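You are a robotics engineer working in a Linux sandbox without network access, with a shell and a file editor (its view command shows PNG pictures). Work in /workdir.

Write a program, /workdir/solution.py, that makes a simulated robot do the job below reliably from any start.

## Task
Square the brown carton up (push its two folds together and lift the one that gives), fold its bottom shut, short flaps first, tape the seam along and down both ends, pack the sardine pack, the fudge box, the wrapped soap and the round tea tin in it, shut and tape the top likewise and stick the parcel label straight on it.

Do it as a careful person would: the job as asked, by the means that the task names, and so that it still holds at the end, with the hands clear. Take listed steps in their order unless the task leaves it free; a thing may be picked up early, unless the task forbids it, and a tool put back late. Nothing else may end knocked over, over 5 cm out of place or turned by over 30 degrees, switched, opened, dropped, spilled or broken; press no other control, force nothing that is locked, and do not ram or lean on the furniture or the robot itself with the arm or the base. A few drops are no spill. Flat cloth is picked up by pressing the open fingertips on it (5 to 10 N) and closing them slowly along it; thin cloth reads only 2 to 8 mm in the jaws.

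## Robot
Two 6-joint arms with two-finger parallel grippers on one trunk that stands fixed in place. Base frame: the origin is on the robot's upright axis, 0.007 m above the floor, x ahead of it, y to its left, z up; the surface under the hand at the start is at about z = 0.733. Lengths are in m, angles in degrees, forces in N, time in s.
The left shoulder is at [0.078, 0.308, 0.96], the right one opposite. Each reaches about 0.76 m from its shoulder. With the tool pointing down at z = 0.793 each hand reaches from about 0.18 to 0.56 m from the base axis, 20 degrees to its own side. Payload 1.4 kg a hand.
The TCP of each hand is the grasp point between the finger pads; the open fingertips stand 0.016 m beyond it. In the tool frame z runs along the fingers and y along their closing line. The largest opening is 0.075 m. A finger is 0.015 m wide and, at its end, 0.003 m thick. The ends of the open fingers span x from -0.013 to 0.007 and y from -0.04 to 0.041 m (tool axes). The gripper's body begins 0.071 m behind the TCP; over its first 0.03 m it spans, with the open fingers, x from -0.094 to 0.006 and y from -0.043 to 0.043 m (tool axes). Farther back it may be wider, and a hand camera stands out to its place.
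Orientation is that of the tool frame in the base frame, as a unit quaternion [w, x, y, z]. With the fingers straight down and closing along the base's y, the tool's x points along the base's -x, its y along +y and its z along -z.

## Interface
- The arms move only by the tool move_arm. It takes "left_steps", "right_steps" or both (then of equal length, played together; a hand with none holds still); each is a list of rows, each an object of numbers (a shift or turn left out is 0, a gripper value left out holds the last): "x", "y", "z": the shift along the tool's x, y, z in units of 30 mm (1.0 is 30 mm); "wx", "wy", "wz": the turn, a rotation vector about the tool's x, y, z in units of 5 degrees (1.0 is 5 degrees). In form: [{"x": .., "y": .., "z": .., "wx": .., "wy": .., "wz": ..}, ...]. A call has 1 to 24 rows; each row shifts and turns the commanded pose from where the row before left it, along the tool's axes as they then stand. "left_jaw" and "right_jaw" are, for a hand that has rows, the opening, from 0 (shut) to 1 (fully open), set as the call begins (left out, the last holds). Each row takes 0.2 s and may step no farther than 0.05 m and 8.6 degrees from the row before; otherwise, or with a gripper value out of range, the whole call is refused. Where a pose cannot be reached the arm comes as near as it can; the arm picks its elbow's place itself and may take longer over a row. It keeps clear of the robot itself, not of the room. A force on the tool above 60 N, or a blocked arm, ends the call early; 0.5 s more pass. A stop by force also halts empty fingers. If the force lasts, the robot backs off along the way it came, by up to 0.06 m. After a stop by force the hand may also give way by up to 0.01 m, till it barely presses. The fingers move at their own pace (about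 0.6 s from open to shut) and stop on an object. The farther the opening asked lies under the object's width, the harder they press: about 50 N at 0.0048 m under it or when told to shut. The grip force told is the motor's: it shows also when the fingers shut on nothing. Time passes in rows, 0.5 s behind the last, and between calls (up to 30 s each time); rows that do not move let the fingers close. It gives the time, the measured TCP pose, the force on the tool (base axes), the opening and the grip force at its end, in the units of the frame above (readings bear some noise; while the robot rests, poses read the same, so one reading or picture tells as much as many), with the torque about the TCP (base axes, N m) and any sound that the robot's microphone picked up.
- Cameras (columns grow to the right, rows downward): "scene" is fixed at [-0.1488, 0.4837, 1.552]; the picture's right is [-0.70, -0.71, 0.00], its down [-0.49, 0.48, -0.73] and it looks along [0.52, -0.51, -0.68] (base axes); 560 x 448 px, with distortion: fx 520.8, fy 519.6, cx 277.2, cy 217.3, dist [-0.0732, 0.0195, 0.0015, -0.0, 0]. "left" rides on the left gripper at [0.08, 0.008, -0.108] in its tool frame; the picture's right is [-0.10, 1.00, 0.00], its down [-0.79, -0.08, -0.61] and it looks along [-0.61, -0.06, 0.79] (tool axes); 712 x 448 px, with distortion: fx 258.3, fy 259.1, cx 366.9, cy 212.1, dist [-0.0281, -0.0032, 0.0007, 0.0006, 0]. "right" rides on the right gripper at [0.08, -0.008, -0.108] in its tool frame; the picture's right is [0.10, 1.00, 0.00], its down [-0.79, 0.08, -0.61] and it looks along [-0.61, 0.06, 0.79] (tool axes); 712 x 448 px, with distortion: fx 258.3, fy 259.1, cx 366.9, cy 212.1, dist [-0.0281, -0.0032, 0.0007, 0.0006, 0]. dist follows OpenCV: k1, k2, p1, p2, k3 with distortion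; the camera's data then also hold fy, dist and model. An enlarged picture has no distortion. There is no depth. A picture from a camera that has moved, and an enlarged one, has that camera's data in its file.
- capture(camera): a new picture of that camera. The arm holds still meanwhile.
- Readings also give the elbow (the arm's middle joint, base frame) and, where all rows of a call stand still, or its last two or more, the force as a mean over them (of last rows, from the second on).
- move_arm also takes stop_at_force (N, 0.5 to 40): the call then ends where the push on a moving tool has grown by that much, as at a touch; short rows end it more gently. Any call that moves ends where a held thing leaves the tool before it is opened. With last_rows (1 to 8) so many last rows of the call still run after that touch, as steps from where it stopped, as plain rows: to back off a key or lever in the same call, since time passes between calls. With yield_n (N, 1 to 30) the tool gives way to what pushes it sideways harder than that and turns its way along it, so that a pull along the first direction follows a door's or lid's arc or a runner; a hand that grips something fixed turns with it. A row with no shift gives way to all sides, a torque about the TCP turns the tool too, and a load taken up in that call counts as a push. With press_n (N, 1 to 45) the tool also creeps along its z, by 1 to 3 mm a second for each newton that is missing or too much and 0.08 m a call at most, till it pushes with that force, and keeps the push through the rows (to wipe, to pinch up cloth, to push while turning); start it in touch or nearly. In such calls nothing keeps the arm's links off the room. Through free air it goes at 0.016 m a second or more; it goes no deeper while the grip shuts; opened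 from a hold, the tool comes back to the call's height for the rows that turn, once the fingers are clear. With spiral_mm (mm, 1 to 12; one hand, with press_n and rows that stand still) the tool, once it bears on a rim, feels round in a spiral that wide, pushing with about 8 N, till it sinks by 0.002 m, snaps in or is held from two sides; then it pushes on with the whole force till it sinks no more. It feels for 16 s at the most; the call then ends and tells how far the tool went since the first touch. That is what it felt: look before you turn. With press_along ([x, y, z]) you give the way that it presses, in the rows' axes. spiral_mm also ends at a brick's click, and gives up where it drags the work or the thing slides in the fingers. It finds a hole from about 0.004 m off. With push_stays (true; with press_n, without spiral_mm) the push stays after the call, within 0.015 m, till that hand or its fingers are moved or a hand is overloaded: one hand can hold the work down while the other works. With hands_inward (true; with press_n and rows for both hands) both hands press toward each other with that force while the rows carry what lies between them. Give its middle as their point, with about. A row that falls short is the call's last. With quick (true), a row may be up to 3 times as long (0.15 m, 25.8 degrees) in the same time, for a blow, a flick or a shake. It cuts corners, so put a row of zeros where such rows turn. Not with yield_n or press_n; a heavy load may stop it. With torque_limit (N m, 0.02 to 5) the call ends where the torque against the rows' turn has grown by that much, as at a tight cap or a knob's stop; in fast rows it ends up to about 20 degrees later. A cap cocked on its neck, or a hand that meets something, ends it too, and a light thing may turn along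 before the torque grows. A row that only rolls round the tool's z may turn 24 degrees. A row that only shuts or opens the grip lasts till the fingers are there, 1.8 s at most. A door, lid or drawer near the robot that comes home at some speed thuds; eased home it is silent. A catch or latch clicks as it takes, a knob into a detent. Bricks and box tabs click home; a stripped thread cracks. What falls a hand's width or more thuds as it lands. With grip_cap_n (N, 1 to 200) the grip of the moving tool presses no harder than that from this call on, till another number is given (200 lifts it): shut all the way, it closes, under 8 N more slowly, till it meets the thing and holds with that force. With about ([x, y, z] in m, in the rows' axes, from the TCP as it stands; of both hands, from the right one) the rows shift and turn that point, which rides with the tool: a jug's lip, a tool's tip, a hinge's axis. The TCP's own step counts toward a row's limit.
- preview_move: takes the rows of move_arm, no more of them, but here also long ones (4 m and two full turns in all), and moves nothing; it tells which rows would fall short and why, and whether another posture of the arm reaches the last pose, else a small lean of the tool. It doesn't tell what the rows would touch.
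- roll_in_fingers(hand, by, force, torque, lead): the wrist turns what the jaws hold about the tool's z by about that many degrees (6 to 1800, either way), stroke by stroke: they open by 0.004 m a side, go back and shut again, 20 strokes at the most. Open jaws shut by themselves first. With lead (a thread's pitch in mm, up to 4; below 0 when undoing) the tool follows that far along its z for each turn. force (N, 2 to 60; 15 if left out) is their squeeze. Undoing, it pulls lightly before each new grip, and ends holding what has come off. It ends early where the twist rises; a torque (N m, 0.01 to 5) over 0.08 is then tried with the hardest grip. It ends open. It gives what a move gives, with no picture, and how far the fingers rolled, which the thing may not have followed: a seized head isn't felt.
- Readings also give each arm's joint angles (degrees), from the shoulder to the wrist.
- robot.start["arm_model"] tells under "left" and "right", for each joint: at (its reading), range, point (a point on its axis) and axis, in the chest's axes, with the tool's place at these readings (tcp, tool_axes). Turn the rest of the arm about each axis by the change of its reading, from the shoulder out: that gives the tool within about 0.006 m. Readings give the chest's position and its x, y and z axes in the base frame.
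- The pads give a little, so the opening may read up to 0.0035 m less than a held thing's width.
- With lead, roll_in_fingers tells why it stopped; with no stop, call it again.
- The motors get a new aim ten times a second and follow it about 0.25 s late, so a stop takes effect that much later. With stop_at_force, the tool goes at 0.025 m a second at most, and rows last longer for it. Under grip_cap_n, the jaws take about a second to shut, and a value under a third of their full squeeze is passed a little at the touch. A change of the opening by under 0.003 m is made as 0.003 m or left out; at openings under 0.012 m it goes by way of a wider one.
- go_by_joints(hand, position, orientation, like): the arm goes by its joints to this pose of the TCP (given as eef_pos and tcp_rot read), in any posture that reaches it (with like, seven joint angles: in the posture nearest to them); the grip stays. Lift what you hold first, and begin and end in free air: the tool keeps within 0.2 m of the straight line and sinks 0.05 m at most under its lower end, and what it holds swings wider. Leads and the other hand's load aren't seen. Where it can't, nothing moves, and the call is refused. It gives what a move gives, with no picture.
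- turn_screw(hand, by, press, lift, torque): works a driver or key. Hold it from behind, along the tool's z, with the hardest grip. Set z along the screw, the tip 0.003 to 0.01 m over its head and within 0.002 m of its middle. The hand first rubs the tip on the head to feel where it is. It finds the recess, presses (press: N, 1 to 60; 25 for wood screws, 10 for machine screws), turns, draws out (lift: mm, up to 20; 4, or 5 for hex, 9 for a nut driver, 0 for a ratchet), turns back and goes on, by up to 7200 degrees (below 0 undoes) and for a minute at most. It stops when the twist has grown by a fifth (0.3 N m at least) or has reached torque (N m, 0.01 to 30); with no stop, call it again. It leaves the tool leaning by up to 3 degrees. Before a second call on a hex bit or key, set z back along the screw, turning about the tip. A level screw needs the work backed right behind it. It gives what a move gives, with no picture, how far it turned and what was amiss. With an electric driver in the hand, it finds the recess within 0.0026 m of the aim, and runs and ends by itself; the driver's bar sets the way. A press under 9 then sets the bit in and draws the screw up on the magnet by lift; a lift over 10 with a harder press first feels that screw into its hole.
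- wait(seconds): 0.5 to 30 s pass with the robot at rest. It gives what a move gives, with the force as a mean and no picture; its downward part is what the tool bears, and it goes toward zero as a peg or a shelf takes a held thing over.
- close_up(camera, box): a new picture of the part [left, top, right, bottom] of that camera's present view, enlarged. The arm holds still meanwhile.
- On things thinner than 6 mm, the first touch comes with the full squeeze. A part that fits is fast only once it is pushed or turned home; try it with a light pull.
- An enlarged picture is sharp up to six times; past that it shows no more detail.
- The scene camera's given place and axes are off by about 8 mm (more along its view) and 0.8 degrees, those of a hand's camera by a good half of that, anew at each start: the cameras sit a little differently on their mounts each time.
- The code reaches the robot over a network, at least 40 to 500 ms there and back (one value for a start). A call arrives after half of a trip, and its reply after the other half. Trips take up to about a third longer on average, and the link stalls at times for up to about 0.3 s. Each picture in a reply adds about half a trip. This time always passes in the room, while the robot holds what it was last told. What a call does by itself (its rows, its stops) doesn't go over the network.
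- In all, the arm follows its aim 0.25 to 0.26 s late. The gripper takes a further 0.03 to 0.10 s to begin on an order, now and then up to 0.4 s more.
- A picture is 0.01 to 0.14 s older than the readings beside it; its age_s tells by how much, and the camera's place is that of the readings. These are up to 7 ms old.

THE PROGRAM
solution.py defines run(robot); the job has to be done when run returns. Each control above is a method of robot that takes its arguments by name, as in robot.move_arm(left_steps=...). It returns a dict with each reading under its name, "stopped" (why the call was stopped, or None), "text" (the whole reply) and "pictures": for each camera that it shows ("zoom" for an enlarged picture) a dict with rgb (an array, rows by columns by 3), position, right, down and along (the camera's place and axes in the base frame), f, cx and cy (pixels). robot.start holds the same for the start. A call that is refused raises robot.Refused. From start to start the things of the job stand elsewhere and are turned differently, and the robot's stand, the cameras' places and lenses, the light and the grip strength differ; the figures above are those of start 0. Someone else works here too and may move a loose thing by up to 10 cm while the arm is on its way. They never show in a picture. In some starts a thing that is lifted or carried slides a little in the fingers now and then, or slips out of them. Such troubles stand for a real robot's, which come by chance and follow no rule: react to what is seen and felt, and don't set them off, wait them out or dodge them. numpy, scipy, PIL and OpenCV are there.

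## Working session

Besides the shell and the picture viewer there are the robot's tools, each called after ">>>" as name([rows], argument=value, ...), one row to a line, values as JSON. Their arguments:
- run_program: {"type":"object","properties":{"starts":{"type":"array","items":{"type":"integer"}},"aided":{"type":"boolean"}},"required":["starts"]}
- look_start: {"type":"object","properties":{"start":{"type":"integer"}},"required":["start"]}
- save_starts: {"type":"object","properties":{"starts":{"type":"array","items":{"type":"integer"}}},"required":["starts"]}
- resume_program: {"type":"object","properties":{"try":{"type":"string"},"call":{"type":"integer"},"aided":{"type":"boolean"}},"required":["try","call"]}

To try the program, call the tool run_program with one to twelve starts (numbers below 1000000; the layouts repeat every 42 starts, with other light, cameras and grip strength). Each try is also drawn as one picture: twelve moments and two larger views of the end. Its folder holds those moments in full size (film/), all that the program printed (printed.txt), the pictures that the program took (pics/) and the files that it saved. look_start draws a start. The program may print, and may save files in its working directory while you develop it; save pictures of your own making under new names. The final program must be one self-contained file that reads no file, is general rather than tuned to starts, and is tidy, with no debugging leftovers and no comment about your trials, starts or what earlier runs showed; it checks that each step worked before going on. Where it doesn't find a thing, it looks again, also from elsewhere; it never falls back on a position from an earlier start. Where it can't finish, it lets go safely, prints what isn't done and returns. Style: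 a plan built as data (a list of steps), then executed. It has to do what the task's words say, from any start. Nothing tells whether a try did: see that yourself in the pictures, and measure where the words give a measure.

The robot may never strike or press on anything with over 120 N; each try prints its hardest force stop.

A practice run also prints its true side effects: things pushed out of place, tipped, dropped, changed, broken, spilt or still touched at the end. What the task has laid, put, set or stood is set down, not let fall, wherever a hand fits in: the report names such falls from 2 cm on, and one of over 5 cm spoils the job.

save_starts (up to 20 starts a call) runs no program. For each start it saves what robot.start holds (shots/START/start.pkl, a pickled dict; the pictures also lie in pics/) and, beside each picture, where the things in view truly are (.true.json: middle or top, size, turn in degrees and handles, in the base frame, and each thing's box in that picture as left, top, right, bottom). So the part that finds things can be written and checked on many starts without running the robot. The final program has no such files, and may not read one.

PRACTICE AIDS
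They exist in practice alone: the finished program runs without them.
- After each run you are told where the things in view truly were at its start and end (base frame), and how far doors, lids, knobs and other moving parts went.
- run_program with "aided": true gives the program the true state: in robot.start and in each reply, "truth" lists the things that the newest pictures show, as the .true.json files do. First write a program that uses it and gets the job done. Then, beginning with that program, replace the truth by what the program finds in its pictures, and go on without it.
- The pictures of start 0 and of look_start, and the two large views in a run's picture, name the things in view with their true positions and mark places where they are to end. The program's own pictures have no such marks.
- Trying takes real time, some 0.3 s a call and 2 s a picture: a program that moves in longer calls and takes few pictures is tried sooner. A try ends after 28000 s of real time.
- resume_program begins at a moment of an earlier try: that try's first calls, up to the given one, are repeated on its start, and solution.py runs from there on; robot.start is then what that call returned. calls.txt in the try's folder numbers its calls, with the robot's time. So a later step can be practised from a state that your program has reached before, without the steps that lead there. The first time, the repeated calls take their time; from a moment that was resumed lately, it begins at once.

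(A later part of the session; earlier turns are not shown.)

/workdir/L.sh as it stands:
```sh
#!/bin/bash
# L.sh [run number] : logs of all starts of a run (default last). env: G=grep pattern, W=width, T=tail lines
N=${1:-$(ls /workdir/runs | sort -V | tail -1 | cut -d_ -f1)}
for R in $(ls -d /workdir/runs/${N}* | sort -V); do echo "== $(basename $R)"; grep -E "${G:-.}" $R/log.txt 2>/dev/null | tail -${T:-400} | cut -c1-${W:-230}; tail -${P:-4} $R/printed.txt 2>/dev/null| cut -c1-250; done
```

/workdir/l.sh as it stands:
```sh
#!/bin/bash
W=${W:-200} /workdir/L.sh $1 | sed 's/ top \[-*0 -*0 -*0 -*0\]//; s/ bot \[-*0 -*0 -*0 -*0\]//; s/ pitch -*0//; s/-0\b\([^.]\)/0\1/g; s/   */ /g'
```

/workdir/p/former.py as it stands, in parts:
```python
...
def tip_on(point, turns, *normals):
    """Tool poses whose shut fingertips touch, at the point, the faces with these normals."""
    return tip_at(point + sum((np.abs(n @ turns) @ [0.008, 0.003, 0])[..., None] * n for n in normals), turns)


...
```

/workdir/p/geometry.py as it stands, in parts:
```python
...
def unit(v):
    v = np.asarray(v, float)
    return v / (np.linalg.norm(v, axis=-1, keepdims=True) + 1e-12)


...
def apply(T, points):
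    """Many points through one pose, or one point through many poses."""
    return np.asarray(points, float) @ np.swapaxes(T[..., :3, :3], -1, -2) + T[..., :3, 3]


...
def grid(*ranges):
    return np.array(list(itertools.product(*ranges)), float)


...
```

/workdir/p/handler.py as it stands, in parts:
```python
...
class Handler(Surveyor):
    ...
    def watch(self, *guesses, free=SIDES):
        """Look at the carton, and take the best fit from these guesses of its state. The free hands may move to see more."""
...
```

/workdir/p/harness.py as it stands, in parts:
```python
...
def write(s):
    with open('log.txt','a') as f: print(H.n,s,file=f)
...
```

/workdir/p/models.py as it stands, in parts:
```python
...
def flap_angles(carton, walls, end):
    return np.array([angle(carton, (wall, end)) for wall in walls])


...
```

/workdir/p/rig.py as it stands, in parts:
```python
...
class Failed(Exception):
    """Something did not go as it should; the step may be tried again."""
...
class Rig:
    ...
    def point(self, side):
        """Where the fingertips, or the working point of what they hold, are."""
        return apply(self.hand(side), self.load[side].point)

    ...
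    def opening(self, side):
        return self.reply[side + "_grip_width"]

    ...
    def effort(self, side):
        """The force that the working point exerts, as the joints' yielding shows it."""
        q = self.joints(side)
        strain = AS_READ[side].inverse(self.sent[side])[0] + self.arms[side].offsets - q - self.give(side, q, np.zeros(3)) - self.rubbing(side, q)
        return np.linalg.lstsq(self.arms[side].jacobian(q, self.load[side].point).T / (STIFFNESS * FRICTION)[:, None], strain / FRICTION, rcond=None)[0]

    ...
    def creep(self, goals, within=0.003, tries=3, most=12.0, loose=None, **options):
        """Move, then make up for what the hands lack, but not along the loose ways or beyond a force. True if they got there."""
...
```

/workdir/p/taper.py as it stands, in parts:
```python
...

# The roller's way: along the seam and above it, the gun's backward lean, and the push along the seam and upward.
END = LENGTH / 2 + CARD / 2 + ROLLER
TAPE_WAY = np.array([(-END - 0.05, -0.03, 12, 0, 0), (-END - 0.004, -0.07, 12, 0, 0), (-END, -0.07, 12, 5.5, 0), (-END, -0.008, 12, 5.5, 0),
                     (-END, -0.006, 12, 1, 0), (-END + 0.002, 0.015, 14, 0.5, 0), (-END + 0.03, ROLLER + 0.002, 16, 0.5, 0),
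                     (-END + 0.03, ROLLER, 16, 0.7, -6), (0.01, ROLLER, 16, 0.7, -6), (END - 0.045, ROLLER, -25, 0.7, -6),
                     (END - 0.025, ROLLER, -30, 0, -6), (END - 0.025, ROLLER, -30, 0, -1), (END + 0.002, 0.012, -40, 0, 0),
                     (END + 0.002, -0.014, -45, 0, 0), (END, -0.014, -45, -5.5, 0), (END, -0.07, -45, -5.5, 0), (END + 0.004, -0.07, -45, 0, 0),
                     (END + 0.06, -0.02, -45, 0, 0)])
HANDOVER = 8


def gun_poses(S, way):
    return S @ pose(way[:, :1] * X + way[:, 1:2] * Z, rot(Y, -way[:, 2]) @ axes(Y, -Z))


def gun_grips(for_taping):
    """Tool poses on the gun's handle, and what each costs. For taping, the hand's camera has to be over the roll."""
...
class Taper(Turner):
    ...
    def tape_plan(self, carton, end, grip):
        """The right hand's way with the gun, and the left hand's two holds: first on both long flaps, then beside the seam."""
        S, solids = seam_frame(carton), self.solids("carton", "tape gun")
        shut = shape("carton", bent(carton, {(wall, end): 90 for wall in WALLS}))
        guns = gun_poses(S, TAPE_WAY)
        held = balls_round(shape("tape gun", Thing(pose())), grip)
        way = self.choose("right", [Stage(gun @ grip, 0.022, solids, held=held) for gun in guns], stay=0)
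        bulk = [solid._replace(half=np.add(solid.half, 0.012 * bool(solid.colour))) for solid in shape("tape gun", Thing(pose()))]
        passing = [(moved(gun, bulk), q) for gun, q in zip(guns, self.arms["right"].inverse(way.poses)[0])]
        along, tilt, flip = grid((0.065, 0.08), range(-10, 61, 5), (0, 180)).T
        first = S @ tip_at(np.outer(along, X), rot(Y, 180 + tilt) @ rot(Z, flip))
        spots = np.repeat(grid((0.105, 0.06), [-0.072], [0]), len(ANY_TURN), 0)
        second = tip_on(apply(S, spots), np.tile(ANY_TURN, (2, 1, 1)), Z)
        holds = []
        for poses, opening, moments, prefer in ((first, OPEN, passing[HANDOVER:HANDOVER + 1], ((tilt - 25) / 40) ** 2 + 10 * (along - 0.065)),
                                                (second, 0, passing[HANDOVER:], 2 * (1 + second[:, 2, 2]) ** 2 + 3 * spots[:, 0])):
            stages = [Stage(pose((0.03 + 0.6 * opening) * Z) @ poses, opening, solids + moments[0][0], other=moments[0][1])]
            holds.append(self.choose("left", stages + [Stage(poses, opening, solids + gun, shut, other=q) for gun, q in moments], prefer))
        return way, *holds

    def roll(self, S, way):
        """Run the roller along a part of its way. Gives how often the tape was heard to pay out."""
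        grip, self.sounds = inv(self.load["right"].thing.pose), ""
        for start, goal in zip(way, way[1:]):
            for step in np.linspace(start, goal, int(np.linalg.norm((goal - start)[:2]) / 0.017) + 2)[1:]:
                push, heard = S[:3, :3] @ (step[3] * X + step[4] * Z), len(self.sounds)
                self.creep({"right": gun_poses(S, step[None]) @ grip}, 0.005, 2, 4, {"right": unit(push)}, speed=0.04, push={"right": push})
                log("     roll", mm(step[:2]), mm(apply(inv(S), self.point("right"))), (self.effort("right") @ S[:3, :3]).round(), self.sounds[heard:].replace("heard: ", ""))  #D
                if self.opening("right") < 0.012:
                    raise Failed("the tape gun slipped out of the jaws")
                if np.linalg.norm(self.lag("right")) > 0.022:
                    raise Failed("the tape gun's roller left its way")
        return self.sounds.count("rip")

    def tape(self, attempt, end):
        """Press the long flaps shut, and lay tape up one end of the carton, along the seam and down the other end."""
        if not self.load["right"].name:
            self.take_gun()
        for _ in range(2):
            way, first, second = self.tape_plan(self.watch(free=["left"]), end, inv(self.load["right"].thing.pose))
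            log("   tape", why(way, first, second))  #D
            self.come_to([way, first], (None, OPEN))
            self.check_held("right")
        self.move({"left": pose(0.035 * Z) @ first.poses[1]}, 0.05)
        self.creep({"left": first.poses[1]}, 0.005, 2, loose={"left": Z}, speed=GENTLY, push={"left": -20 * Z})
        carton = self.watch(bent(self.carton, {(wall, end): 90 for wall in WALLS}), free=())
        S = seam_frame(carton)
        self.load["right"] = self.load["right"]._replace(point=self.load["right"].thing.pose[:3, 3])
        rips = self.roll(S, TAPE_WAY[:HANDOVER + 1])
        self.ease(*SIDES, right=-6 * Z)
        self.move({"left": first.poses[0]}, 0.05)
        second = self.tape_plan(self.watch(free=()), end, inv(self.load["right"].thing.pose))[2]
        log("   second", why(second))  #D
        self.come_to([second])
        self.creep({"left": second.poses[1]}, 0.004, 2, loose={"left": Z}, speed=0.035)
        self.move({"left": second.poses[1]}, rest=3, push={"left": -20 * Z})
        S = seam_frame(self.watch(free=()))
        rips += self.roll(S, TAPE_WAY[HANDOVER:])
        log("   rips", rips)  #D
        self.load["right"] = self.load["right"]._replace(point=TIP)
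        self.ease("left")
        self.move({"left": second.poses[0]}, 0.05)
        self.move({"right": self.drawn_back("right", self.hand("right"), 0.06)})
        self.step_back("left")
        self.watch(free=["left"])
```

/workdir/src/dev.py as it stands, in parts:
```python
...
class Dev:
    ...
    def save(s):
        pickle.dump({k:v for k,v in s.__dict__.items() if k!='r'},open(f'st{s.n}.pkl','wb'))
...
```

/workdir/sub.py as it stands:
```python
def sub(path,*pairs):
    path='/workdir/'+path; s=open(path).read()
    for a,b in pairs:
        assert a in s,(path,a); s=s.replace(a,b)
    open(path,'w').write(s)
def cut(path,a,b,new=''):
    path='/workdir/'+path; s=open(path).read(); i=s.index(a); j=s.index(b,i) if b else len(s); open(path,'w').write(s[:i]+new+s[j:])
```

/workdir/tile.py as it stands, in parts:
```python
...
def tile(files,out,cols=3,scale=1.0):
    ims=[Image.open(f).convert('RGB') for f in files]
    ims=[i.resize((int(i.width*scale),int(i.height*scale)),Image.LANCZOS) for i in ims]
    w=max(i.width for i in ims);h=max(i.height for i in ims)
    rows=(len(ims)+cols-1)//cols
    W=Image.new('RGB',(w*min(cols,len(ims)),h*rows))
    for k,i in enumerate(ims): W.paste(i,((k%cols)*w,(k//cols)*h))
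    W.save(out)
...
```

```bash
cd /workdir && sed -n 30,229p p/closer.py
```

```text
    local = carry(inv(plate.pose) @ poses, balls)
    over = (np.abs(local[..., 0]) < plate.half[0] + 0.004) & (np.abs(local[..., 2]) < plate.half[2] + 0.006)
    back = np.where(over, plate.half[1] + balls[:, 3] - local[..., 1], 0).max(-1)
    return pose(back[..., None] * plate.pose[:3, 1]) @ poses, back


class Closer(Former):
    """Folds an end of the carton shut."""

    def stroke(self, side, hinge, cartons, turns, spots, prefer, others, swept=()):
        """The best way for a hand to come to a flap and push it through the carton's states, while the other arm takes these postures.

        Of the turns, one is picked for the stroke's second half, and then another to begin with."""
        plates = [carton_plates(carton) for carton in cartons]
        flaps, solids, count = [P.pop(hinge) for P in plates], self.solids("carton"), len(cartons)
        plates[-1].update(enumerate(swept))

        def stages_for(numbers, runs, spots):
            poses, backs = zip(*[touching(flaps[n], spots, R) for n, R in zip(numbers, runs)])
            stages = [Stage(P, 0, solids, list(plates[n].values()), other=others[n]) for n, P in zip(numbers, poses)]
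            return stages, (np.array(backs) ** 2).mean(0) / 0.015 ** 2

        stages, cost = stages_for(range(count // 2 + 1, count), [turns] * count, spots)
        best = self.choose(side, stages, prefer + cost).index
        swing = logm(turns[best].T @ turns)
        near = np.flatnonzero((np.linalg.norm(swing, axis=1) < 1) & (spots == spots[best]).all(1))
        shares = np.clip(1.2 - 1.2 * np.arange(count) / (count // 2 + 1), 0, 1)
        stages, cost = stages_for(range(count), [turns[best] @ expm(share * swing[near]) for share in shares], spots[best])
        outward = flaps[0].pose[:3, 1]
        coming = [Stage(pose(0.03 * outward + 0.05 * Z) @ stages[0].poses, 0, solids + shape("carton", cartons[0]), other=others[0]),
                  stages[0]._replace(poses=pose(0.015 * outward) @ stages[0].poses)]
        return self.choose(side, coming + stages, 0.5 * (prefer[near] + prefer[best]) + cost + (swing[near] ** 2).sum(1))

    def short_strokes(self, carton, end, most):
        """The hands push the short flaps towards each other at their middles, which leaves the carton square and in place."""
        along, plates = seam_frame(carton)[:3, 0], carton_plates(carton)
        hinges = [(wall, end) for wall in sorted(SHORT, key=lambda wall: -plates[wall].pose[:3, 3] @ along)]
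        cartons = [bent(carton, dict(zip(hinges, pair))) for pair in np.linspace([angle(carton, hinge) for hinge in hinges], most, 9)]
        choices, others, spots = [], [None] * 9, np.tile((0.06 - FLAP / 2) * Z, (len(ANY_TURN), 1))
        for side, hinge in zip(SIDES, hinges):
            choices.append(self.stroke(side, hinge, cartons, ANY_TURN, spots, np.zeros(len(spots)), others))
            others = self.arms[side].inverse(choices[-1].poses[2:])[0]
        return hinges, cartons, choices

    def bridge(self, carton, hinge, others):
        """The right hand's way to hold both short flaps down with its fingers' slanting backs, while the left one bends a long flap."""
        S = seam_frame(carton)
        aside = -carton_plates(carton)[hinge[0]].pose[:3, 1]
        lean, twist, off = grid(range(-12, 13, 4), range(-20, 21, 4), (0.014, 0.02, 0.026, 0.032, 0.038)).T
        turns = S[:3, :3] @ rot(Z, 180 + twist) @ rot(X, lean) @ rot(Y, 225)
        down = pose(S[:3, 3] + off[:, None] * aside - 0.003 * Z - turns @ BACKS, turns)
        held = carton_plates(bent(carton, {hinge: HALF_SHUT}))
        stages = [Stage(P, 0, self.solids("carton"), [held[wall, hinge[1]] for wall in LONG], other=q) for q in others for P in (pose(0.1 * Z) @ down, down)]
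        return self.choose("right", stages, (twist / 30) ** 2 + (lean / 25) ** 2)

    def long_bend(self, carton, hinge, waiting=None):
        """How the left hand bends a long flap in its jaws, which doesn't shove the carton as a push would; and the carton then.

        The right hand holds the short flaps down, unless it is waiting in the given posture on the other long flap."""
        carton = bent(carton, {(wall, hinge[1]): 90 for wall in SHORT})
        if angle(carton, hinge) > AJAR - 8:
            return [], carton
        cartons = [bent(carton, {hinge: a}) for a in (*np.linspace(angle(carton, hinge), HALF_SHUT, 3), HALF_SHUT + 21)]
        if flap_angles(carton, LONG, hinge[1]).max() > 20:
            return [self.pinch_for("left", hinge, cartons, [waiting] * 5, slip_out=True)], cartons[-1]
        waiting = self.arms["right"].inverse(self.bridge(carton, hinge, [None]).poses[1])[0]
        pinch = self.pinch_for("left", hinge, cartons, [waiting] * 4, slip_out=True)
        return [pinch, self.bridge(carton, hinge, self.arms["left"].inverse(pinch.poses[[1, 3]])[0])], cartons[-1]

    def long_stroke(self, carton, hinge, other=None):
        """The right tip's way to shut a bent long flap, leaving room for the other one to follow; and the carton's states."""
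        cartons, along = [bent(carton, {hinge: a}) for a in np.linspace(angle(carton, hinge), 91, 3)], seam_frame(carton)[:3, 0]
        turns, off = np.tile(ANY_TURN, (3, 1, 1)), np.repeat([0.01, -0.015, -0.04], len(ANY_TURN))
        spots = np.outer(off * np.sign(carton_plates(carton)[hinge].pose[:3, 0] @ along), X) + (0.064 - FLAP / 2) * Z
        prefer, facing = 8 * np.maximum(0, 0.4 - turns[:, :, 2] @ along) ** 2 + ((off + 0.02) / 0.05) ** 2, (LONG[hinge[0] == LONG[0]], hinge[1])
        swept = [carton_plates(bent(carton, {facing: a}))[facing] for a in (35, 55, 75) if a > angle(carton, facing)]
        return self.stroke("right", hinge, cartons, turns, spots, prefer, [other, None, None], swept), cartons

    def long_cost(self, carton, hinges):
        """What it costs to fold the long flaps in this order. One that is bent already should come first."""
        cost, waiting = max(0, angle(carton, hinges[1]) - angle(carton, hinges[0]) - 5) / 2, None
        for hinge in hinges:
            choices, carton = self.long_bend(carton, hinge, waiting)
            stroke, (*_, carton) = self.long_stroke(carton, hinge)
            cost, waiting = cost + sum(choice.cost for choice in choices + [stroke]), self.arms["right"].inverse(stroke.poses[-1])[0]
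        return cost

    def push_flaps(self, hinges, cartons, ways):
        """Take the hands along their ways, a pose for each state of the carton, and push as hard as their flaps need."""
        hinges, force = dict(zip(ways, hinges)), FLAP_FORCES[hinges[0][0] in LONG]
        for n, carton in enumerate(cartons[1:], 1):
            inward = {side: -carton_plates(carton)[hinge].pose[:3, 1] for side, hinge in hinges.items()}
            self.things["carton"] = bent(self.carton, {hinge: max(spring_back(angle(carton, hinge)), angle(self.carton, hinge)) for hinge in hinges.values()})
            for _ in range(4):
                self.creep({side: way[n] for side, way in ways.items()}, 0.005, 2, 6, inward, speed=0.06, push={side: force * inward[side] for side in ways})
                behind = np.mean([self.lag(side) @ inward[side] for side in ways])
                log("     push", n, force, [(mm(self.lag(k)), self.effort(k).round()) for k in ways])  #D
                force = np.clip(force + 200 * behind, 2, 14)
                if behind < (0.003 if carton is cartons[-1] else 0.008):
                    break
            if n % 2 == (len(cartons) - 1) % 2:  #D
                self.shoot("scene", corners(shape("carton", carton)))  #D
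                peek("truth", ([round(angle(carton, h)) for h in hinges.values()]))  #D
            if behind > 0.015:
                self.move({side: way[n::-1] for side, way in ways.items()})
                raise Failed("a flap does not give")

    def crease_short(self, attempt):
        """Bend the short bottom flaps in between the long ones, held in the jaws: a push on them would flatten the carton again."""
        for hinge in ((wall, "bottom") for wall in SHORT):
            carton = self.watch()
            if angle(carton, hinge) < 24:
                cartons = [bent(carton, {hinge: a}) for a in (angle(carton, hinge), 25, 42, 57, 33)]
                choice = cheapest(self.pinch_for(side, hinge, cartons) for side in SIDES)
                log("   crease", why(choice))  #D
                self.make_way(choice)
                self.pinch(carton, [choice])
                self.creep({choice.side: choice.poses[2:5]}, 0.003, 2, 4, speed=0.07, push={choice.side: -Z})
                self.wait(2)
                self.shoot("scene")  #D
                peek("truth", (mm(self.lag(choice.side)), self.effort(choice.side).round()))  #D
                self.move({choice.side: choice.poses[5]}, 0.07)
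                self.things["carton"] = cartons[-1]
                self.let_go([choice])
        if flap_angles(self.watch(), SHORT, "bottom").min() < 22:
            raise Failed("a short flap did not stay bent")

    def fold_short(self, attempt, end):
        """Fold the short flaps in, and on beyond shut, so that they spring back as little as may be."""
        carton = self.watch()
        if flap_angles(carton, SHORT, end).min() < 62:
            hinges, cartons, choices = self.short_strokes(carton, end, 132 if end == "bottom" else 116)
            log("   short", why(*choices))  #D
            self.come_to(choices)
            self.check_still(carton)
            self.move({c.side: c.poses[1] for c in choices})
            self.creep({c.side: c.poses[2] for c in choices}, 0.003, 2, 4, speed=0.06)
            self.push_flaps(hinges, cartons, {c.side: c.poses[2:] for c in choices})
            self.wait(2)
            back = [n for n, c in enumerate(cartons, 2) if angle(c, hinges[0]) > 90][::-1]
            self.move({c.side: [*c.poses[back], self.drawn_back(c.side, c.poses[back[-1]], 0.11)] for c in choices})
            self.step_back()
            if flap_angles(self.watch(), SHORT, end).min() < 60 - 3 * attempt:
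                raise Failed("the short flaps sprang back too far")

    def let_rise(self, hinge):
        """Take the right tip off a long flap, along the way on which that springs back."""
        rise = np.array([(0.002, 0.017), (0.009, 0.033), (0.02, 0.05)]) @ [carton_plates(self.carton)[hinge[0]].pose[:3, 1], Z]
        self.bias["right"] = np.zeros(6)
        self.move({"right": self.hand("right")}, rest=1)
        self.move({"right": pose(rise) @ self.hand("right")}, 0.06)
        self.things["carton"] = bent(self.carton, {hinge: spring_back(90)})
        self.move({"right": self.drawn_back("right", self.hand("right"), 0.04)})

    def shut_long(self, hinge, held):
        """Fold a long flap, and leave the right tip on it. That tip may be holding the other one down at first."""
        carton = self.carton
        choices, after = self.long_bend(carton, hinge, held and self.joints("right"))
        log("   long", hinge, why(*choices))  #D
        if choices:
            pinch = choices[0]
            if not held:
                self.make_way(pinch)
            self.pinch(carton, [pinch])
            for bridge in choices[1:]:
                self.come_to([bridge])
                self.creep({"right": bridge.poses[1]}, 0.003, 3, 5, speed=0.07, push={"right": -2 * Z})
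                self.creep({"left": pinch.poses[2:4]}, 0.004, 2, 5, speed=0.05, push={"left": -5 * Z})
                self.move({"right": bridge.poses[0]})
            self.creep({"left": pinch.poses[2 * len(choices):5]}, 0.004, 2, 5, speed=0.05, push={"left": -5 * Z})
            self.shoot("scene", corners(shape("carton", carton)))  #D
            peek("truth", ("bent", mm(self.opening("left")), mm(self.lag("left")), self.effort("left").round()))  #D
            self.things["carton"] = after
        if held:
            self.let_rise(held)
        if angle(self.watch(free=()), hinge) < angle(after, hinge) - 14:
            raise Failed("a long flap did not bend")
        stroke, cartons = self.long_stroke(self.carton, hinge, self.joints("left"))
        self.come_to([stroke])
        self.move({"right": stroke.poses[1]})
        self.creep({"right": stroke.poses[2]}, 0.003, 2, 4, speed=0.06)
        if choices:
            self.move({"right": stroke.poses[2]}, rest=1, push={"right": -7 * Z})
            self.release("left", LOOSE)
            self.move({"left": self.hand("left") @ inv(pinch.poses[-2]) @ pinch.poses[-1]})
        self.push_flaps([hinge], cartons, {"right": stroke.poses[2:]})
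        self.move({"right": stroke.poses[-1]}, rest=4, push={"right": -9 * Z})
        self.things["carton"] = bent(self.carton, {hinge: 90})

    def fold_long(self, attempt, end):
        """Fold the long flaps over the short ones."""
        carton = self.watch()
        if flap_angles(carton, LONG, end).min() < AJAR:
            first, second = min(([(wall, end) for wall in walls] for walls in (LONG, LONG[::-1])), key=lambda hinges: self.long_cost(carton, hinges))
            self.shut_long(first, None)
            self.shut_long(second, first)
            self.let_rise(second)
            self.step_back()
            if flap_angles(self.watch(), LONG, end).min() < AJAR:
                raise Failed("the long flaps sprang back too far")
```

>>> resume_program(try="069_start3", call=352, aided=true)

```text
start 3: the program ran to its end; ended at 681 s after 123 calls; force stops 0; side effects: gift fudge broken; gift carton back bottom is still touched; gift gun is still touched; picture: runs/071_start3/film.png
truly, at the start (base frame, m): brown carton middle [0.308, -0.283, 0.743], turned -82.0 degrees; sardine pack middle [0.36, 0.131, 0.754], turned 136.0 degrees; brown carton inside top [0.264, -0.289, 0.83], turned -82.0 degrees; fudge box middle [0.373, -0.08, 0.759], turned -121.0 degrees; wrapped soap middle [0.287, -0.016, 0.755], turned 72.0 degrees; round tea tin middle [0.508, 0.089, 0.76], turned -80.0 degrees; parcel label middle [0.537, -0.078, 0.816], turned -112.0 degrees; brown carton left bottom flap middle [0.214, -0.26, 0.75], turned to 0.0 degrees (shut 90.0, open 0.0); brown carton front bottom flap middle [0.215, -0.295, 0.743], turned to 0.0 degrees (shut 90.0, open 0.0); brown carton left wall middle [0.303, -0.248, 0.75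], turned to 2.0 degrees (shut 90.0, open 0.0); brown carton back bottom flap middle [0.238, -0.464, 0.753], turned to 0.0 degrees (shut 90.0, open 0.0); brown carton left top flap middle [0.392, -0.236, 0.75], turned to 0.0 degrees (shut 90.0, open 0.0); brown carton back wall middle [0.331, -0.451, 0.753], turned to 178.0 degrees (shut 90.0, open 0.0); brown carton front top flap middle [0.401, -0.27, 0.743], turned to 0.0 degrees (shut 90.0, open 0.0); brown carton right bottom flap middle [0.247, -0.498, 0.746], turned to -0.0 degrees (shut 90.0, open 0.0); brown carton right wall middle [0.336, -0.486, 0.746], turned to 2.0 degrees (shut 90.0, open 0.0)
truly, at the end (base frame, m): brown carton middle [0.376, -0.282, 0.878], turned -40.0 degrees; sardine pack middle [0.36, 0.131, 0.754], turned 136.0 degrees; brown carton inside top [0.432, -0.216, 0.922], turned -40.0 degrees; fudge box middle [0.348, 0.049, 0.759], turned -44.0 degrees; wrapped soap middle [0.277, -0.002, 0.755], turned 135.0 degrees; round tea tin middle [0.508, 0.089, 0.76], turned -80.0 degrees; parcel label middle [0.537, -0.078, 0.816], turned -112.0 degrees; blue tape gun middle [0.284, -0.067, 1.055], turned -57.0 degrees; brown carton left bottom flap middle [0.372, -0.165, 0.924], turned to 90.0 degrees (shut 90.0, open 0.0); brown carton left wall middle [0.339, -0.137, 0.878], turned to 89.8 degrees (shut 90.0, open 0.0); brown carton back bottom flap middle [0.46, -0.183, 0.928], turned to 90.3 degrees (shut 90.0, open 0.0); brown carton back wall middle [0.488, -0.15, 0.878], turned to 90.2 degrees (shut 90.0, open 0.0); brown carton front bottom flap middle [0.404, -0.249, 0.928], turned to 90.2 degrees (shut 90.0, open 0.0); brown carton left top flap middle [0.34, -0.138, 0.788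], turned to 1.3 degrees (shut 90.0, open 0.0); brown carton back top flap middle [0.488, -0.15, 0.784], turned to -0.0 degrees (shut 90.0, open 0.0); brown carton right bottom flap middle [0.492, -0.267, 0.924], turned to 90.0 degrees (shut 90.0, open 0.0)
truly, parts that move: brown carton left bottom flap turns from 90 (shut) to 0 (open) degrees: 0 at the start, 0 to 90 on the way, 90 at the end; brown carton front bottom flap turns from 90 (shut) to 0 (open) degrees: 0 at the start, 0 to 90.3 on the way, 90.2 at the end; brown carton left wall turns from 90 (shut) to 0 (open) degrees: 2 at the start, 2 to 89.9 on the way, 89.8 at the end; brown carton back bottom flap turns from 90 (shut) to 0 (open) degrees: 0 at the start, 0 to 90.3 on the way, 90.3 at the end; brown carton left top flap turns from 90 (shut) to 0 (open) degrees: 0 at the start, 0 to 1.3 on the way, 1.3 at the end; brown carton back wall turns from 90 (shut) to 0 (open) degrees: 178 at the start, 90.1 to 178 on the way, 90.2 at the end; brown carton front top flap turns from 90 (shut) to 0 (open) degrees: 0 at the start, -0.2 to 0.1 on the way, 0.1 at the end; brown carton right bottom flap turns from 90 (shut) to 0 (open) degrees: -0 at the start, -0 to 90 on the way, 90 at the end
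```

```bash
cd /workdir && ./l.sh 071_start3 | cut -c1-170 | tail -64
```

```text
352 begin 06:31:34 (/workdir/runs/069_start3/ck0352.pkl 1.3)
355 seen carton 0.82/0.82 538 [398 -191 134] yaw 115 roll -180 c 90 top [2 1 0 0] bot [87 53 88 49] ERR [0 -2 -2] -0.4 [0 0 0 0 0 0 0 0 -1]
355 handy 4.2 0.411
355 shift ((l 0) (r 0.4)) [398 -218] 123
362 seen carton 0.80/0.80 299 [397 -190 135] yaw 116 roll -180 c 89 top [1 2 0 0] bot [86 53 87 49] ERR [0 -2 -1] 0 [0 0 0 0 0 -1 0 -1 -2]
367 ([398 -191 134] (([-2 2 -1] [4 -9 1]) ([1 -4 2] [-4 8 0]))) TRUE [398 -190 136] yaw 116 roll -180 c 90 top [1 1 0 0] bot [88 53 88 50]
369 ([398 -191 146] (([-3 2 2] [4 -8 1]) ([0 -2 0] [-2 9 0]))) TRUE [399 -191 146] yaw 116 roll 180 pitch -1 c 90 top [1 1 0 0] bot [88 53 88 50]
372 ([398 -218 146] (([-5 1 -3] [5 -7 2]) ([-1 -2 -1] [-4 8 -1]))) TRUE [398 -218 150] yaw 124 roll 179 c 90 top [1 1 0 0] bot [88 52 88 50]
375 ([398 -218 134] (([0 0 -1] [6 -9 0]) ([2 -4 1] [-3 8 -1]))) TRUE [394 -217 136] yaw 124 roll 180 c 90 top [1 1 0 0] bot [88 52 88 50]
382 seen carton 0.82/0.82 488 [395 -219 135] yaw 124 roll -179 c 90 top [2 2 0 0] bot [86 53 87 49] ERR [1 -2 -1] -0.4 [0 0 0 0 0 -1 0 -1 -1]
382 STEP 8 set_handy | sim 576 wall 33 cpu 2
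382 pick tape gun ((r 2.5))
386 seen tape gun 0.71/0.71 154 [518 -818 28] 9 ERR [-1 -5 0] -0.4 []
390 gripped 22 22 58
394 held tape gun 0.58 138 [-2 0 2] [0 -3 0] (ERR [0 -4 4] roller [1 -6 0])
397 seen carton 0.84/0.84 367 [394 -220 135] yaw 124 roll -180 c 90 top [2 1 0 0] bot [87 52 87 50] ERR [0 -3 -1] -0.3 [0 0 0 0 0 -1 -1 -1 0]
397 tape ((r 0) (l 0.2) (l 0.6))
405 held tape gun 0.598 170 [3 -1 1] [0 2 0] (ERR [0 -3 0] roller [-1 -4 0])
408 seen carton 0.88/0.88 197 [396 -219 135] yaw 124 roll -180 c 90 top [2 1 0 0] bot [87 52 87 49] ERR [1 -1 -1] -0.5 [0 0 0 0 0 -1 0 -1 -2]
408 tape ((r 0) (l 0.2) (l 0.6))
415 held tape gun 0.602 169 [0 -1 2] [0 0 0] (ERR [2 -2 -1] roller [2 -3 -1])
417 strain left:(152 27) 9
418 strain left:(146 25) 1
421 seen carton 0.91/0.91 161 [396 -219 135] yaw 124 roll -180 c 90 top [2 1 1 0] bot [90 88 90 89] ERR [1 -2 -1] -0.6 [1 0 0 1 0 0 -2 0 -1]
422 roll [-176 -40] [-173 0 -41] [0 0 0] 
424 roll [-164 -50] [-164 -1 -50] [0 0 0] 
425 roll [-153 -60] [-150 -1 -58] [-1 0 0] 
426 roll [-141 -70] [-138 -1 -69] [-1 0 1] 
427 roll [-137 -70] [-132 -2 -68] [5 0 0] 
428 roll [-137 -55] [-132 0 -55] [5 0 0] 
429 roll [-137 -39] [-133 0 -43] [5 1 1] rip
430 roll [-137 -24] [-132 0 -25] [5 0 1] rip
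431 roll [-137 -8] [-132 1 -4] [5 -1 0] rip
432 roll [-137 -6] [-136 2 -3] [1 -1 -1] 
434 roll [-136 4] [-128 2 9] [0 -1 -1] 
436 roll [-135 15] [-131 0 19] [0 0 -1] 
437 roll [-121 15] [-116 0 11] [0 0 0] rip
438 roll [-107 15] [-100 -2 13] [-1 1 1] 
439 roll [-107 13] [-106 1 8] [0 0 -5] 
440 roll [-90 13] [-89 0 8] [0 1 -5] rip
441 roll [-74 13] [-72 1 8] [0 1 -5] rip
442 roll [-57 13] [-54 0 8] [0 1 -5] rip
443 roll [-40 13] [-39 0 8] [0 1 -5] rip
444 roll [-23 13] [-23 1 8] [0 0 -6] 
445 roll [-7 13] [-7 2 8] [0 -1 -6] rip
446 roll [10 13] [10 1 8] [0 0 -6] rip
451 seen carton 0.77/0.77 258 [397 -220 135] yaw 124 roll -180 c 90 top [2 1 0 0] bot [89 88 90 86] ERR [2 -2 -1] -0.4 [0 1 0 0 0 -1 -2 0 -5]
451 second ((l 0.5))
456 strain left:(126 24) 5
459 seen carton 0.82/0.82 251 [395 -219 136] yaw 125 roll -180 c 90 top [2 1 0 0] bot [89 90 90 88] ERR [0 -1 0] -0.2 [0 1 0 0 0 -1 -1 0 -2]
460 roll [26 13] [27 2 8] [1 1 -4] rip
462 roll [43 13] [47 4 8] [0 -1 -6] rip
463 roll [59 13] [60 0 9] [0 0 -5] rip
464 roll [76 13] [79 1 9] [0 -1 -7] rip
465 roll [92 13] [94 0 9] [0 -1 -6] 
466 roll [102 13] [102 2 9] [-1 -2 -8] rip
468 roll [112 13] [107 3 8] [0 -1 -6] 
469 roll [112 13] [110 -1 10] [0 0 0] 
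470 roll [126 12] [127 -3 10] [1 1 2] 
471 roll [139 12] [139 -4 14] [0 0 0] 
472 roll [139 -1] [138 -2 3] [0 -1 -1] 
473 roll [139 -14] [139 -2 -10] [-1 -2 -1] 
475 roll [137 -14] [108 8 -8] [-5 -1 -1] rip
475 FAILED tape the tape gun's roller left its way
```

```bash
cd /workdir && python3 - <<'E'
from sub import *
s=open('p/taper.py').read()
a=s.index('# The roller'); b=s.index('def gun_poses')
s=s[:a]+'''# The roller's way: along the seam and above it, the gun's backward lean, and the push along the seam and upward.
# It goes lightly round the edges, where a push would make it jump.
END = LENGTH / 2 + CARD / 2 + ROLLER
TAPE_WAY = np.array([(-END - 0.05, -0.03, 12, 0, 0), (-END - 0.004, -0.068, 12, 0, 0), (-END, -0.068, 12, 5.5, 0), (-END, -0.009, 12, 5.5, 0),
                     (-END, -0.007, 12, 1, 0), (-END + 0.002, 0.015, 14, 0.5, 0), (-END + 0.028, ROLLER + 0.002, 16, 0.5, 0),
                     (-END + 0.028, ROLLER, 16, 0.7, -6), (0.01, ROLLER, 16, 0.7, -6), (END - 0.045, ROLLER, -25, 0.7, -6),
                     (END - 0.025, ROLLER, -30, 0, -6), (END - 0.025, ROLLER, -30, 0, -1), (END + 0.002, 0.012, -40, 0, 0),
                     (END + 0.002, -0.016, -45, 0, 0), (END, -0.016, -45, -4.7, 0), (END, -0.068, -45, -4.7, 0), (END + 0.004, -0.068, -45, 0, 0),
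                     (END + 0.06, -0.02, -45, 0, 0)])

# The way's stretches: from which row to which, and how often the tape is heard to pay out on them if it sticks all along.
UP_WALL, FIRST_HALF, SECOND_HALF, DOWN_WALL, CUT = (0, 3, 3), (3, 8, 7), (8, 10, 5), (10, 15, 3), (15, 17, 0)
HANDOVER = SECOND_HALF[0]


'''+s[b:]
a=s.index('    def roll(self'); b=s.index('    def tape(self')
s=s[:a]+'''    def roll(self, S, way):
        """Run the roller through these rows of its way."""
        grip = inv(self.load["right"].thing.pose)
        for start, goal in zip(way, way[1:]):
            for step in np.linspace(start, goal, int(np.linalg.norm((goal - start)[:2]) / 0.017) + 2)[1:]:
                push = S[:3, :3] @ (step[3] * X + step[4] * Z)
                heard = len(self.sounds)  #D
                self.creep({"right": gun_poses(S, step[None]) @ grip}, 0.004, 2, 4, {"right": unit(push)}, speed=0.04, push={"right": push})
                log("     roll", mm(step[:2]), mm(apply(inv(S), self.point("right"))), (self.effort("right") @ S[:3, :3]).round(), self.sounds[heard:].replace("heard: ", ""))  #D
                if self.opening("right") < 0.012:
                    raise Failed("the tape gun slipped out of the jaws")
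                if np.linalg.norm(self.lag("right")) > 0.022:
                    raise Failed("the tape gun's roller left its way")

    def lay_tape(self, S, *stretches):
        """Roll along stretches, and over each again, more firmly, if too little tape paid out. Gives how many pieces are still lacking."""
        lacking = 0
        for first, last, pieces in stretches:
            way, self.sounds = TAPE_WAY[first:last + 1], ""
            self.roll(S, way)
            if self.sounds.count("rip") < pieces:
                firm = way[np.abs(way[:, 3:] - way[-1, 3:]).max(1) < 1] * [1, 1, 1, 1.25, 1.4]
                self.roll(S, [*firm[::-1], *firm[1:]])
            log("   rips", self.sounds.count("rip"), "of", pieces)  #D
            lacking += max(0, pieces - self.sounds.count("rip"))
        return lacking

'''+s[b:]
open('p/taper.py','w').write(s)
sub('p/taper.py',
('''        spots = np.repeat(grid((0.105, 0.06), [-0.072], [0]), len(ANY_TURN), 0)
        second = tip_on(apply(S, spots), np.tile(ANY_TURN, (2, 1, 1)), Z)
''','''        spots = np.repeat(grid((0.06, 0.03, 0, -0.03), [-0.068], [0]), len(ANY_TURN), 0)
        second = tip_on(apply(S, spots), np.tile(ANY_TURN, (4, 1, 1)), Z)
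'''),
("+ 3 * spots[:, 0])","+ ((spots[:, 0] + 0.03) / 0.05) ** 2)"),
("        rips = self.roll(S, TAPE_WAY[:HANDOVER + 1])\n","        lacking = self.lay_tape(S, UP_WALL, FIRST_HALF)\n"),
('''        rips += self.roll(S, TAPE_WAY[HANDOVER:])
        log("   rips", rips)  #D
''','''        lacking += self.lay_tape(S, SECOND_HALF, DOWN_WALL, CUT)
'''),
('''        self.watch(free=["left"])
''','''        if lacking > 1 - (attempt == 0) or flap_angles(self.watch(free=["left"]), LONG, end).min() < 80:
            raise Failed("the tape did not stick all along")
'''))
E
tail -32 p/taper.py
```

```text
    def tape(self, attempt, end):
        """Press the long flaps shut, and lay tape up one end of the carton, along the seam and down the other end."""
        if not self.load["right"].name:
            self.take_gun()
        for _ in range(2):
            way, first, second = self.tape_plan(self.watch(free=["left"]), end, inv(self.load["right"].thing.pose))
            log("   tape", why(way, first, second))  #D
            self.come_to([way, first], (None, OPEN))
            self.check_held("right")
        self.move({"left": pose(0.035 * Z) @ first.poses[1]}, 0.05)
        self.creep({"left": first.poses[1]}, 0.005, 2, loose={"left": Z}, speed=GENTLY, push={"left": -20 * Z})
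        carton = self.watch(bent(self.carton, {(wall, end): 90 for wall in WALLS}), free=())
        S = seam_frame(carton)
        self.load["right"] = self.load["right"]._replace(point=self.load["right"].thing.pose[:3, 3])
        lacking = self.lay_tape(S, UP_WALL, FIRST_HALF)
        self.ease(*SIDES, right=-6 * Z)
        self.move({"left": first.poses[0]}, 0.05)
        second = self.tape_plan(self.watch(free=()), end, inv(self.load["right"].thing.pose))[2]
        log("   second", why(second))  #D
        self.come_to([second])
        self.creep({"left": second.poses[1]}, 0.004, 2, loose={"left": Z}, speed=0.035)
        self.move({"left": second.poses[1]}, rest=3, push={"left": -20 * Z})
        S = seam_frame(self.watch(free=()))
        lacking += self.lay_tape(S, SECOND_HALF, DOWN_WALL, CUT)
        self.load["right"] = self.load["right"]._replace(point=TIP)
        self.ease("left")
        self.move({"left": second.poses[0]}, 0.05)
        self.move({"right": self.drawn_back("right", self.hand("right"), 0.06)})
        self.step_back("left")
        if lacking > 1 - (attempt == 0) or flap_angles(self.watch(free=["left"]), LONG, end).min() < 80:
            raise Failed("the tape did not stick all along")
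```

>>> resume_program(try="071_start3", call=382, aided=true)

```text
start 3: the program ran to its end; ended at 724 s after 133 calls; force stops 0; side effects: gift fudge broken; gift gun is still touched; picture: runs/072_start3/film.png
truly, at the start (base frame, m): brown carton middle [0.308, -0.283, 0.743], turned -82.0 degrees; sardine pack middle [0.36, 0.131, 0.754], turned 136.0 degrees; brown carton inside top [0.264, -0.289, 0.83], turned -82.0 degrees; fudge box middle [0.373, -0.08, 0.759], turned -121.0 degrees; wrapped soap middle [0.287, -0.016, 0.755], turned 72.0 degrees; round tea tin middle [0.508, 0.089, 0.76], turned -80.0 degrees; parcel label middle [0.537, -0.078, 0.816], turned -112.0 degrees; brown carton left bottom flap middle [0.214, -0.26, 0.75], turned to 0.0 degrees (shut 90.0, open 0.0); brown carton front bottom flap middle [0.215, -0.295, 0.743], turned to 0.0 degrees (shut 90.0, open 0.0); brown carton left wall middle [0.303, -0.248, 0.75], turned to 2.0 degrees (shut 90.0, open 0.0); brown carton back bottom flap middle [0.238, -0.464, 0.753], turned to 0.0 degrees (shut 90.0, open 0.0); brown carton left top flap middle [0.392, -0.236, 0.75], turned to 0.0 degrees (shut 90.0, open 0.0); brown carton back wall middle [0.331, -0.451, 0.753], turned to 178.0 degrees (shut 90.0, open 0.0); brown carton front top flap middle [0.401, -0.27, 0.743], turned to 0.0 degrees (shut 90.0, open 0.0); brown carton right bottom flap middle [0.247, -0.498, 0.746], turned to -0.0 degrees (shut 90.0, open 0.0); brown carton right wall middle [0.336, -0.486, 0.746], turned to 2.0 degrees (shut 90.0, open 0.0)
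truly, at the end (base frame, m): brown carton middle [0.323, -0.267, 0.878], turned -55.0 degrees; sardine pack middle [0.36, 0.131, 0.754], turned 136.0 degrees; brown carton inside top [0.394, -0.218, 0.922], turned -55.0 degrees; fudge box middle [0.348, 0.049, 0.759], turned -44.0 degrees; wrapped soap middle [0.277, -0.002, 0.755], turned 135.0 degrees; round tea tin middle [0.508, 0.089, 0.76], turned -80.0 degrees; parcel label middle [0.537, -0.078, 0.816], turned -112.0 degrees; blue tape gun middle [0.242, 0.001, 1.101], turned -56.0 degrees; brown carton left bottom flap middle [0.35, -0.153, 0.924], turned to 90.0 degrees (shut 90.0, open 0.0); brown carton left wall middle [0.325, -0.117, 0.878], turned to 90.0 degrees (shut 90.0, open 0.0); brown carton back bottom flap middle [0.43, -0.193, 0.928], turned to 90.3 degrees (shut 90.0, open 0.0); brown carton back wall middle [0.466, -0.168, 0.878], turned to 90.0 degrees (shut 90.0, open 0.0); brown carton front bottom flap middle [0.359, -0.242, 0.928], turned to 90.2 degrees (shut 90.0, open 0.0); brown carton left top flap middle [0.326, -0.118, 0.788], turned to 1.3 degrees (shut 90.0, open 0.0); brown carton right bottom flap middle [0.439, -0.282, 0.924], turned to 90.0 degrees (shut 90.0, open 0.0); brown carton back top flap middle [0.465, -0.169, 0.784], turned to 1.1 degrees (shut 90.0, open 0.0)
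truly, parts that move: brown carton left bottom flap turns from 90 (shut) to 0 (open) degrees: 0 at the start, 0 to 90 on the way, 90 at the end; brown carton front bottom flap turns from 90 (shut) to 0 (open) degrees: 0 at the start, 0 to 90.3 on the way, 90.2 at the end; brown carton left wall turns from 90 (shut) to 0 (open) degrees: 2 at the start, 2 to 90 on the way, 90 at the end; brown carton back bottom flap turns from 90 (shut) to 0 (open) degrees: 0 at the start, 0 to 90.3 on the way, 90.3 at the end; brown carton left top flap turns from 90 (shut) to 0 (open) degrees: 0 at the start, 0 to 1.3 on the way, 1.3 at the end; brown carton back wall turns from 90 (shut) to 0 (open) degrees: 178 at the start, 90 to 178 on the way, 90 at the end; brown carton front top flap turns from 90 (shut) to 0 (open) degrees: 0 at the start, -0.2 to 0.3 on the way, 0.3 at the end; brown carton right bottom flap turns from 90 (shut) to 0 (open) degrees: -0 at the start, -0 to 90 on the way, 90 at the end
```

```bash
cd /workdir && ./l.sh 072_start3 | cut -c1-170 | awk '!/ roll \[/ || NR>52'; python3 - <<'E'
from PIL import Image
i=Image.open('/workdir/runs/072_start3/film.png'); i.crop((0,400,1280,1000)).save('/workdir/v/a.png')
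E
```

```text
== 072_start3
382 begin 06:35:38 (/workdir/runs/071_start3/ck0382.pkl 1.3)
382 pick tape gun ((r 2.5))
386 seen tape gun 0.73/0.73 145 [518 -819 28] 8 ERR [-2 -6 0] -0.6 []
390 gripped 22 22 58.2
394 held tape gun 0.606 141 [-1 -1 1] [0 -2 0] (ERR [-2 -5 5] roller [-2 -8 3])
397 seen carton 0.83/0.83 372 [395 -220 136] yaw 124 roll -180 c 90 top [2 2 0 0] bot [87 52 87 50] ERR [0 -3 0] -0.3 [0 0 0 0 0 -1 -1 0 -1]
397 tape ((r 0) (l 0.2) (l 1.7))
405 held tape gun 0.604 170 [3 -1 1] [0 2 0] (ERR [1 -2 0] roller [-1 -2 0])
408 seen carton 0.88/0.88 197 [396 -218 135] yaw 124 roll -180 c 90 top [2 2 0 0] bot [87 52 87 49] ERR [2 -1 -1] -0.5 [0 0 0 0 0 -1 0 -1 -1]
408 tape ((r 0) (l 0.2) (l 1.8))
415 held tape gun 0.603 168 [0 0 1] [0 0 0] (ERR [3 -2 -1] roller [1 -2 -1])
417 strain left:(156 28) 9
418 strain left:(139 24) 1
421 seen carton 0.93/0.93 162 [395 -219 135] yaw 124 roll -180 c 90 top [2 2 1 0] bot [90 88 90 89] ERR [1 -2 -1] -0.6 [1 0 0 1 0 0 -2 0 -1]
434 rips 3 of 3
451 rips 7 of 7
456 seen carton 0.77/0.77 278 [397 -217 135] yaw 124 roll -180 c 90 top [2 2 0 0] bot [90 89 90 87] ERR [3 0 -1] -0.3 [0 1 0 0 0 0 -2 0 -3]
456 second ((l 1.7))
460 strain left:(170 28) 5
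463 seen carton 0.82/0.82 189 [395 -218 135] yaw 124 roll -180 c 90 top [2 1 0 0] bot [89 86 90 84] ERR [0 -1 -1] -0.3 [0 1 0 0 0 -1 -5 0 -6]
472 rips 5 of 5
473 roll [112 13] [113 -1 11] [0 -1 -1] 
475 roll [126 12] [128 -7 16] [1 1 0] 
477 roll [139 12] [142 -6 17] [0 0 0] 
479 roll [139 -2] [138 -3 1] [0 0 -1] 
481 roll [139 -16] [140 -5 -13] [0 1 -1] 
483 roll [137 -16] [130 -2 -9] [-5 -2 -2] rip
485 roll [137 -29] [131 -1 -25] [-6 -2 -4] rip
486 roll [137 -42] [132 1 -41] [-6 -3 -3] 
487 roll [137 -55] [132 1 -53] [-6 -4 -3] 
488 roll [137 -68] [132 2 -66] [-6 -4 -3] 
489 roll [137 -55] [131 1 -57] [-7 -3 -2] 
491 roll [137 -42] [130 3 -43] [-7 -3 -2] rip
492 roll [137 -29] [130 3 -30] [-6 -2 -1] rip
494 roll [137 -16] [130 3 -18] [-6 -2 -1] rip
496 roll [137 -29] [130 2 -24] [-7 -5 -2] rip
497 roll [137 -42] [131 1 -40] [-7 -4 -2] 
498 roll [137 -55] [131 1 -51] [-7 -4 -3] rip
500 roll [137 -68] [131 2 -68] [-7 -3 -2] 
500 rips 7 of 3
502 roll [141 -68] [151 -5 -70] [-1 -1 -2] 
504 roll [152 -58] [153 0 -59] [-1 0 -1] 
505 roll [163 -49] [167 0 -50] [-1 0 -1] 
506 roll [175 -39] [175 0 -41] [0 2 0] 
507 roll [186 -30] [187 -1 -31] [0 1 0] 
508 roll [197 -20] [199 0 -21] [-1 1 -1] 
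508 rips 0 of 0
515 seen carton 0.64/0.64 345 [393 -220 135] yaw 125 roll 180 c 90 top [3 1 0 0] bot [89 86 90 67] ERR [-1 -2 -1] -0.1 [0 2 0 0 0 -1 -5 0 -23]
515 FAILED tape the tape did not stick all along
```

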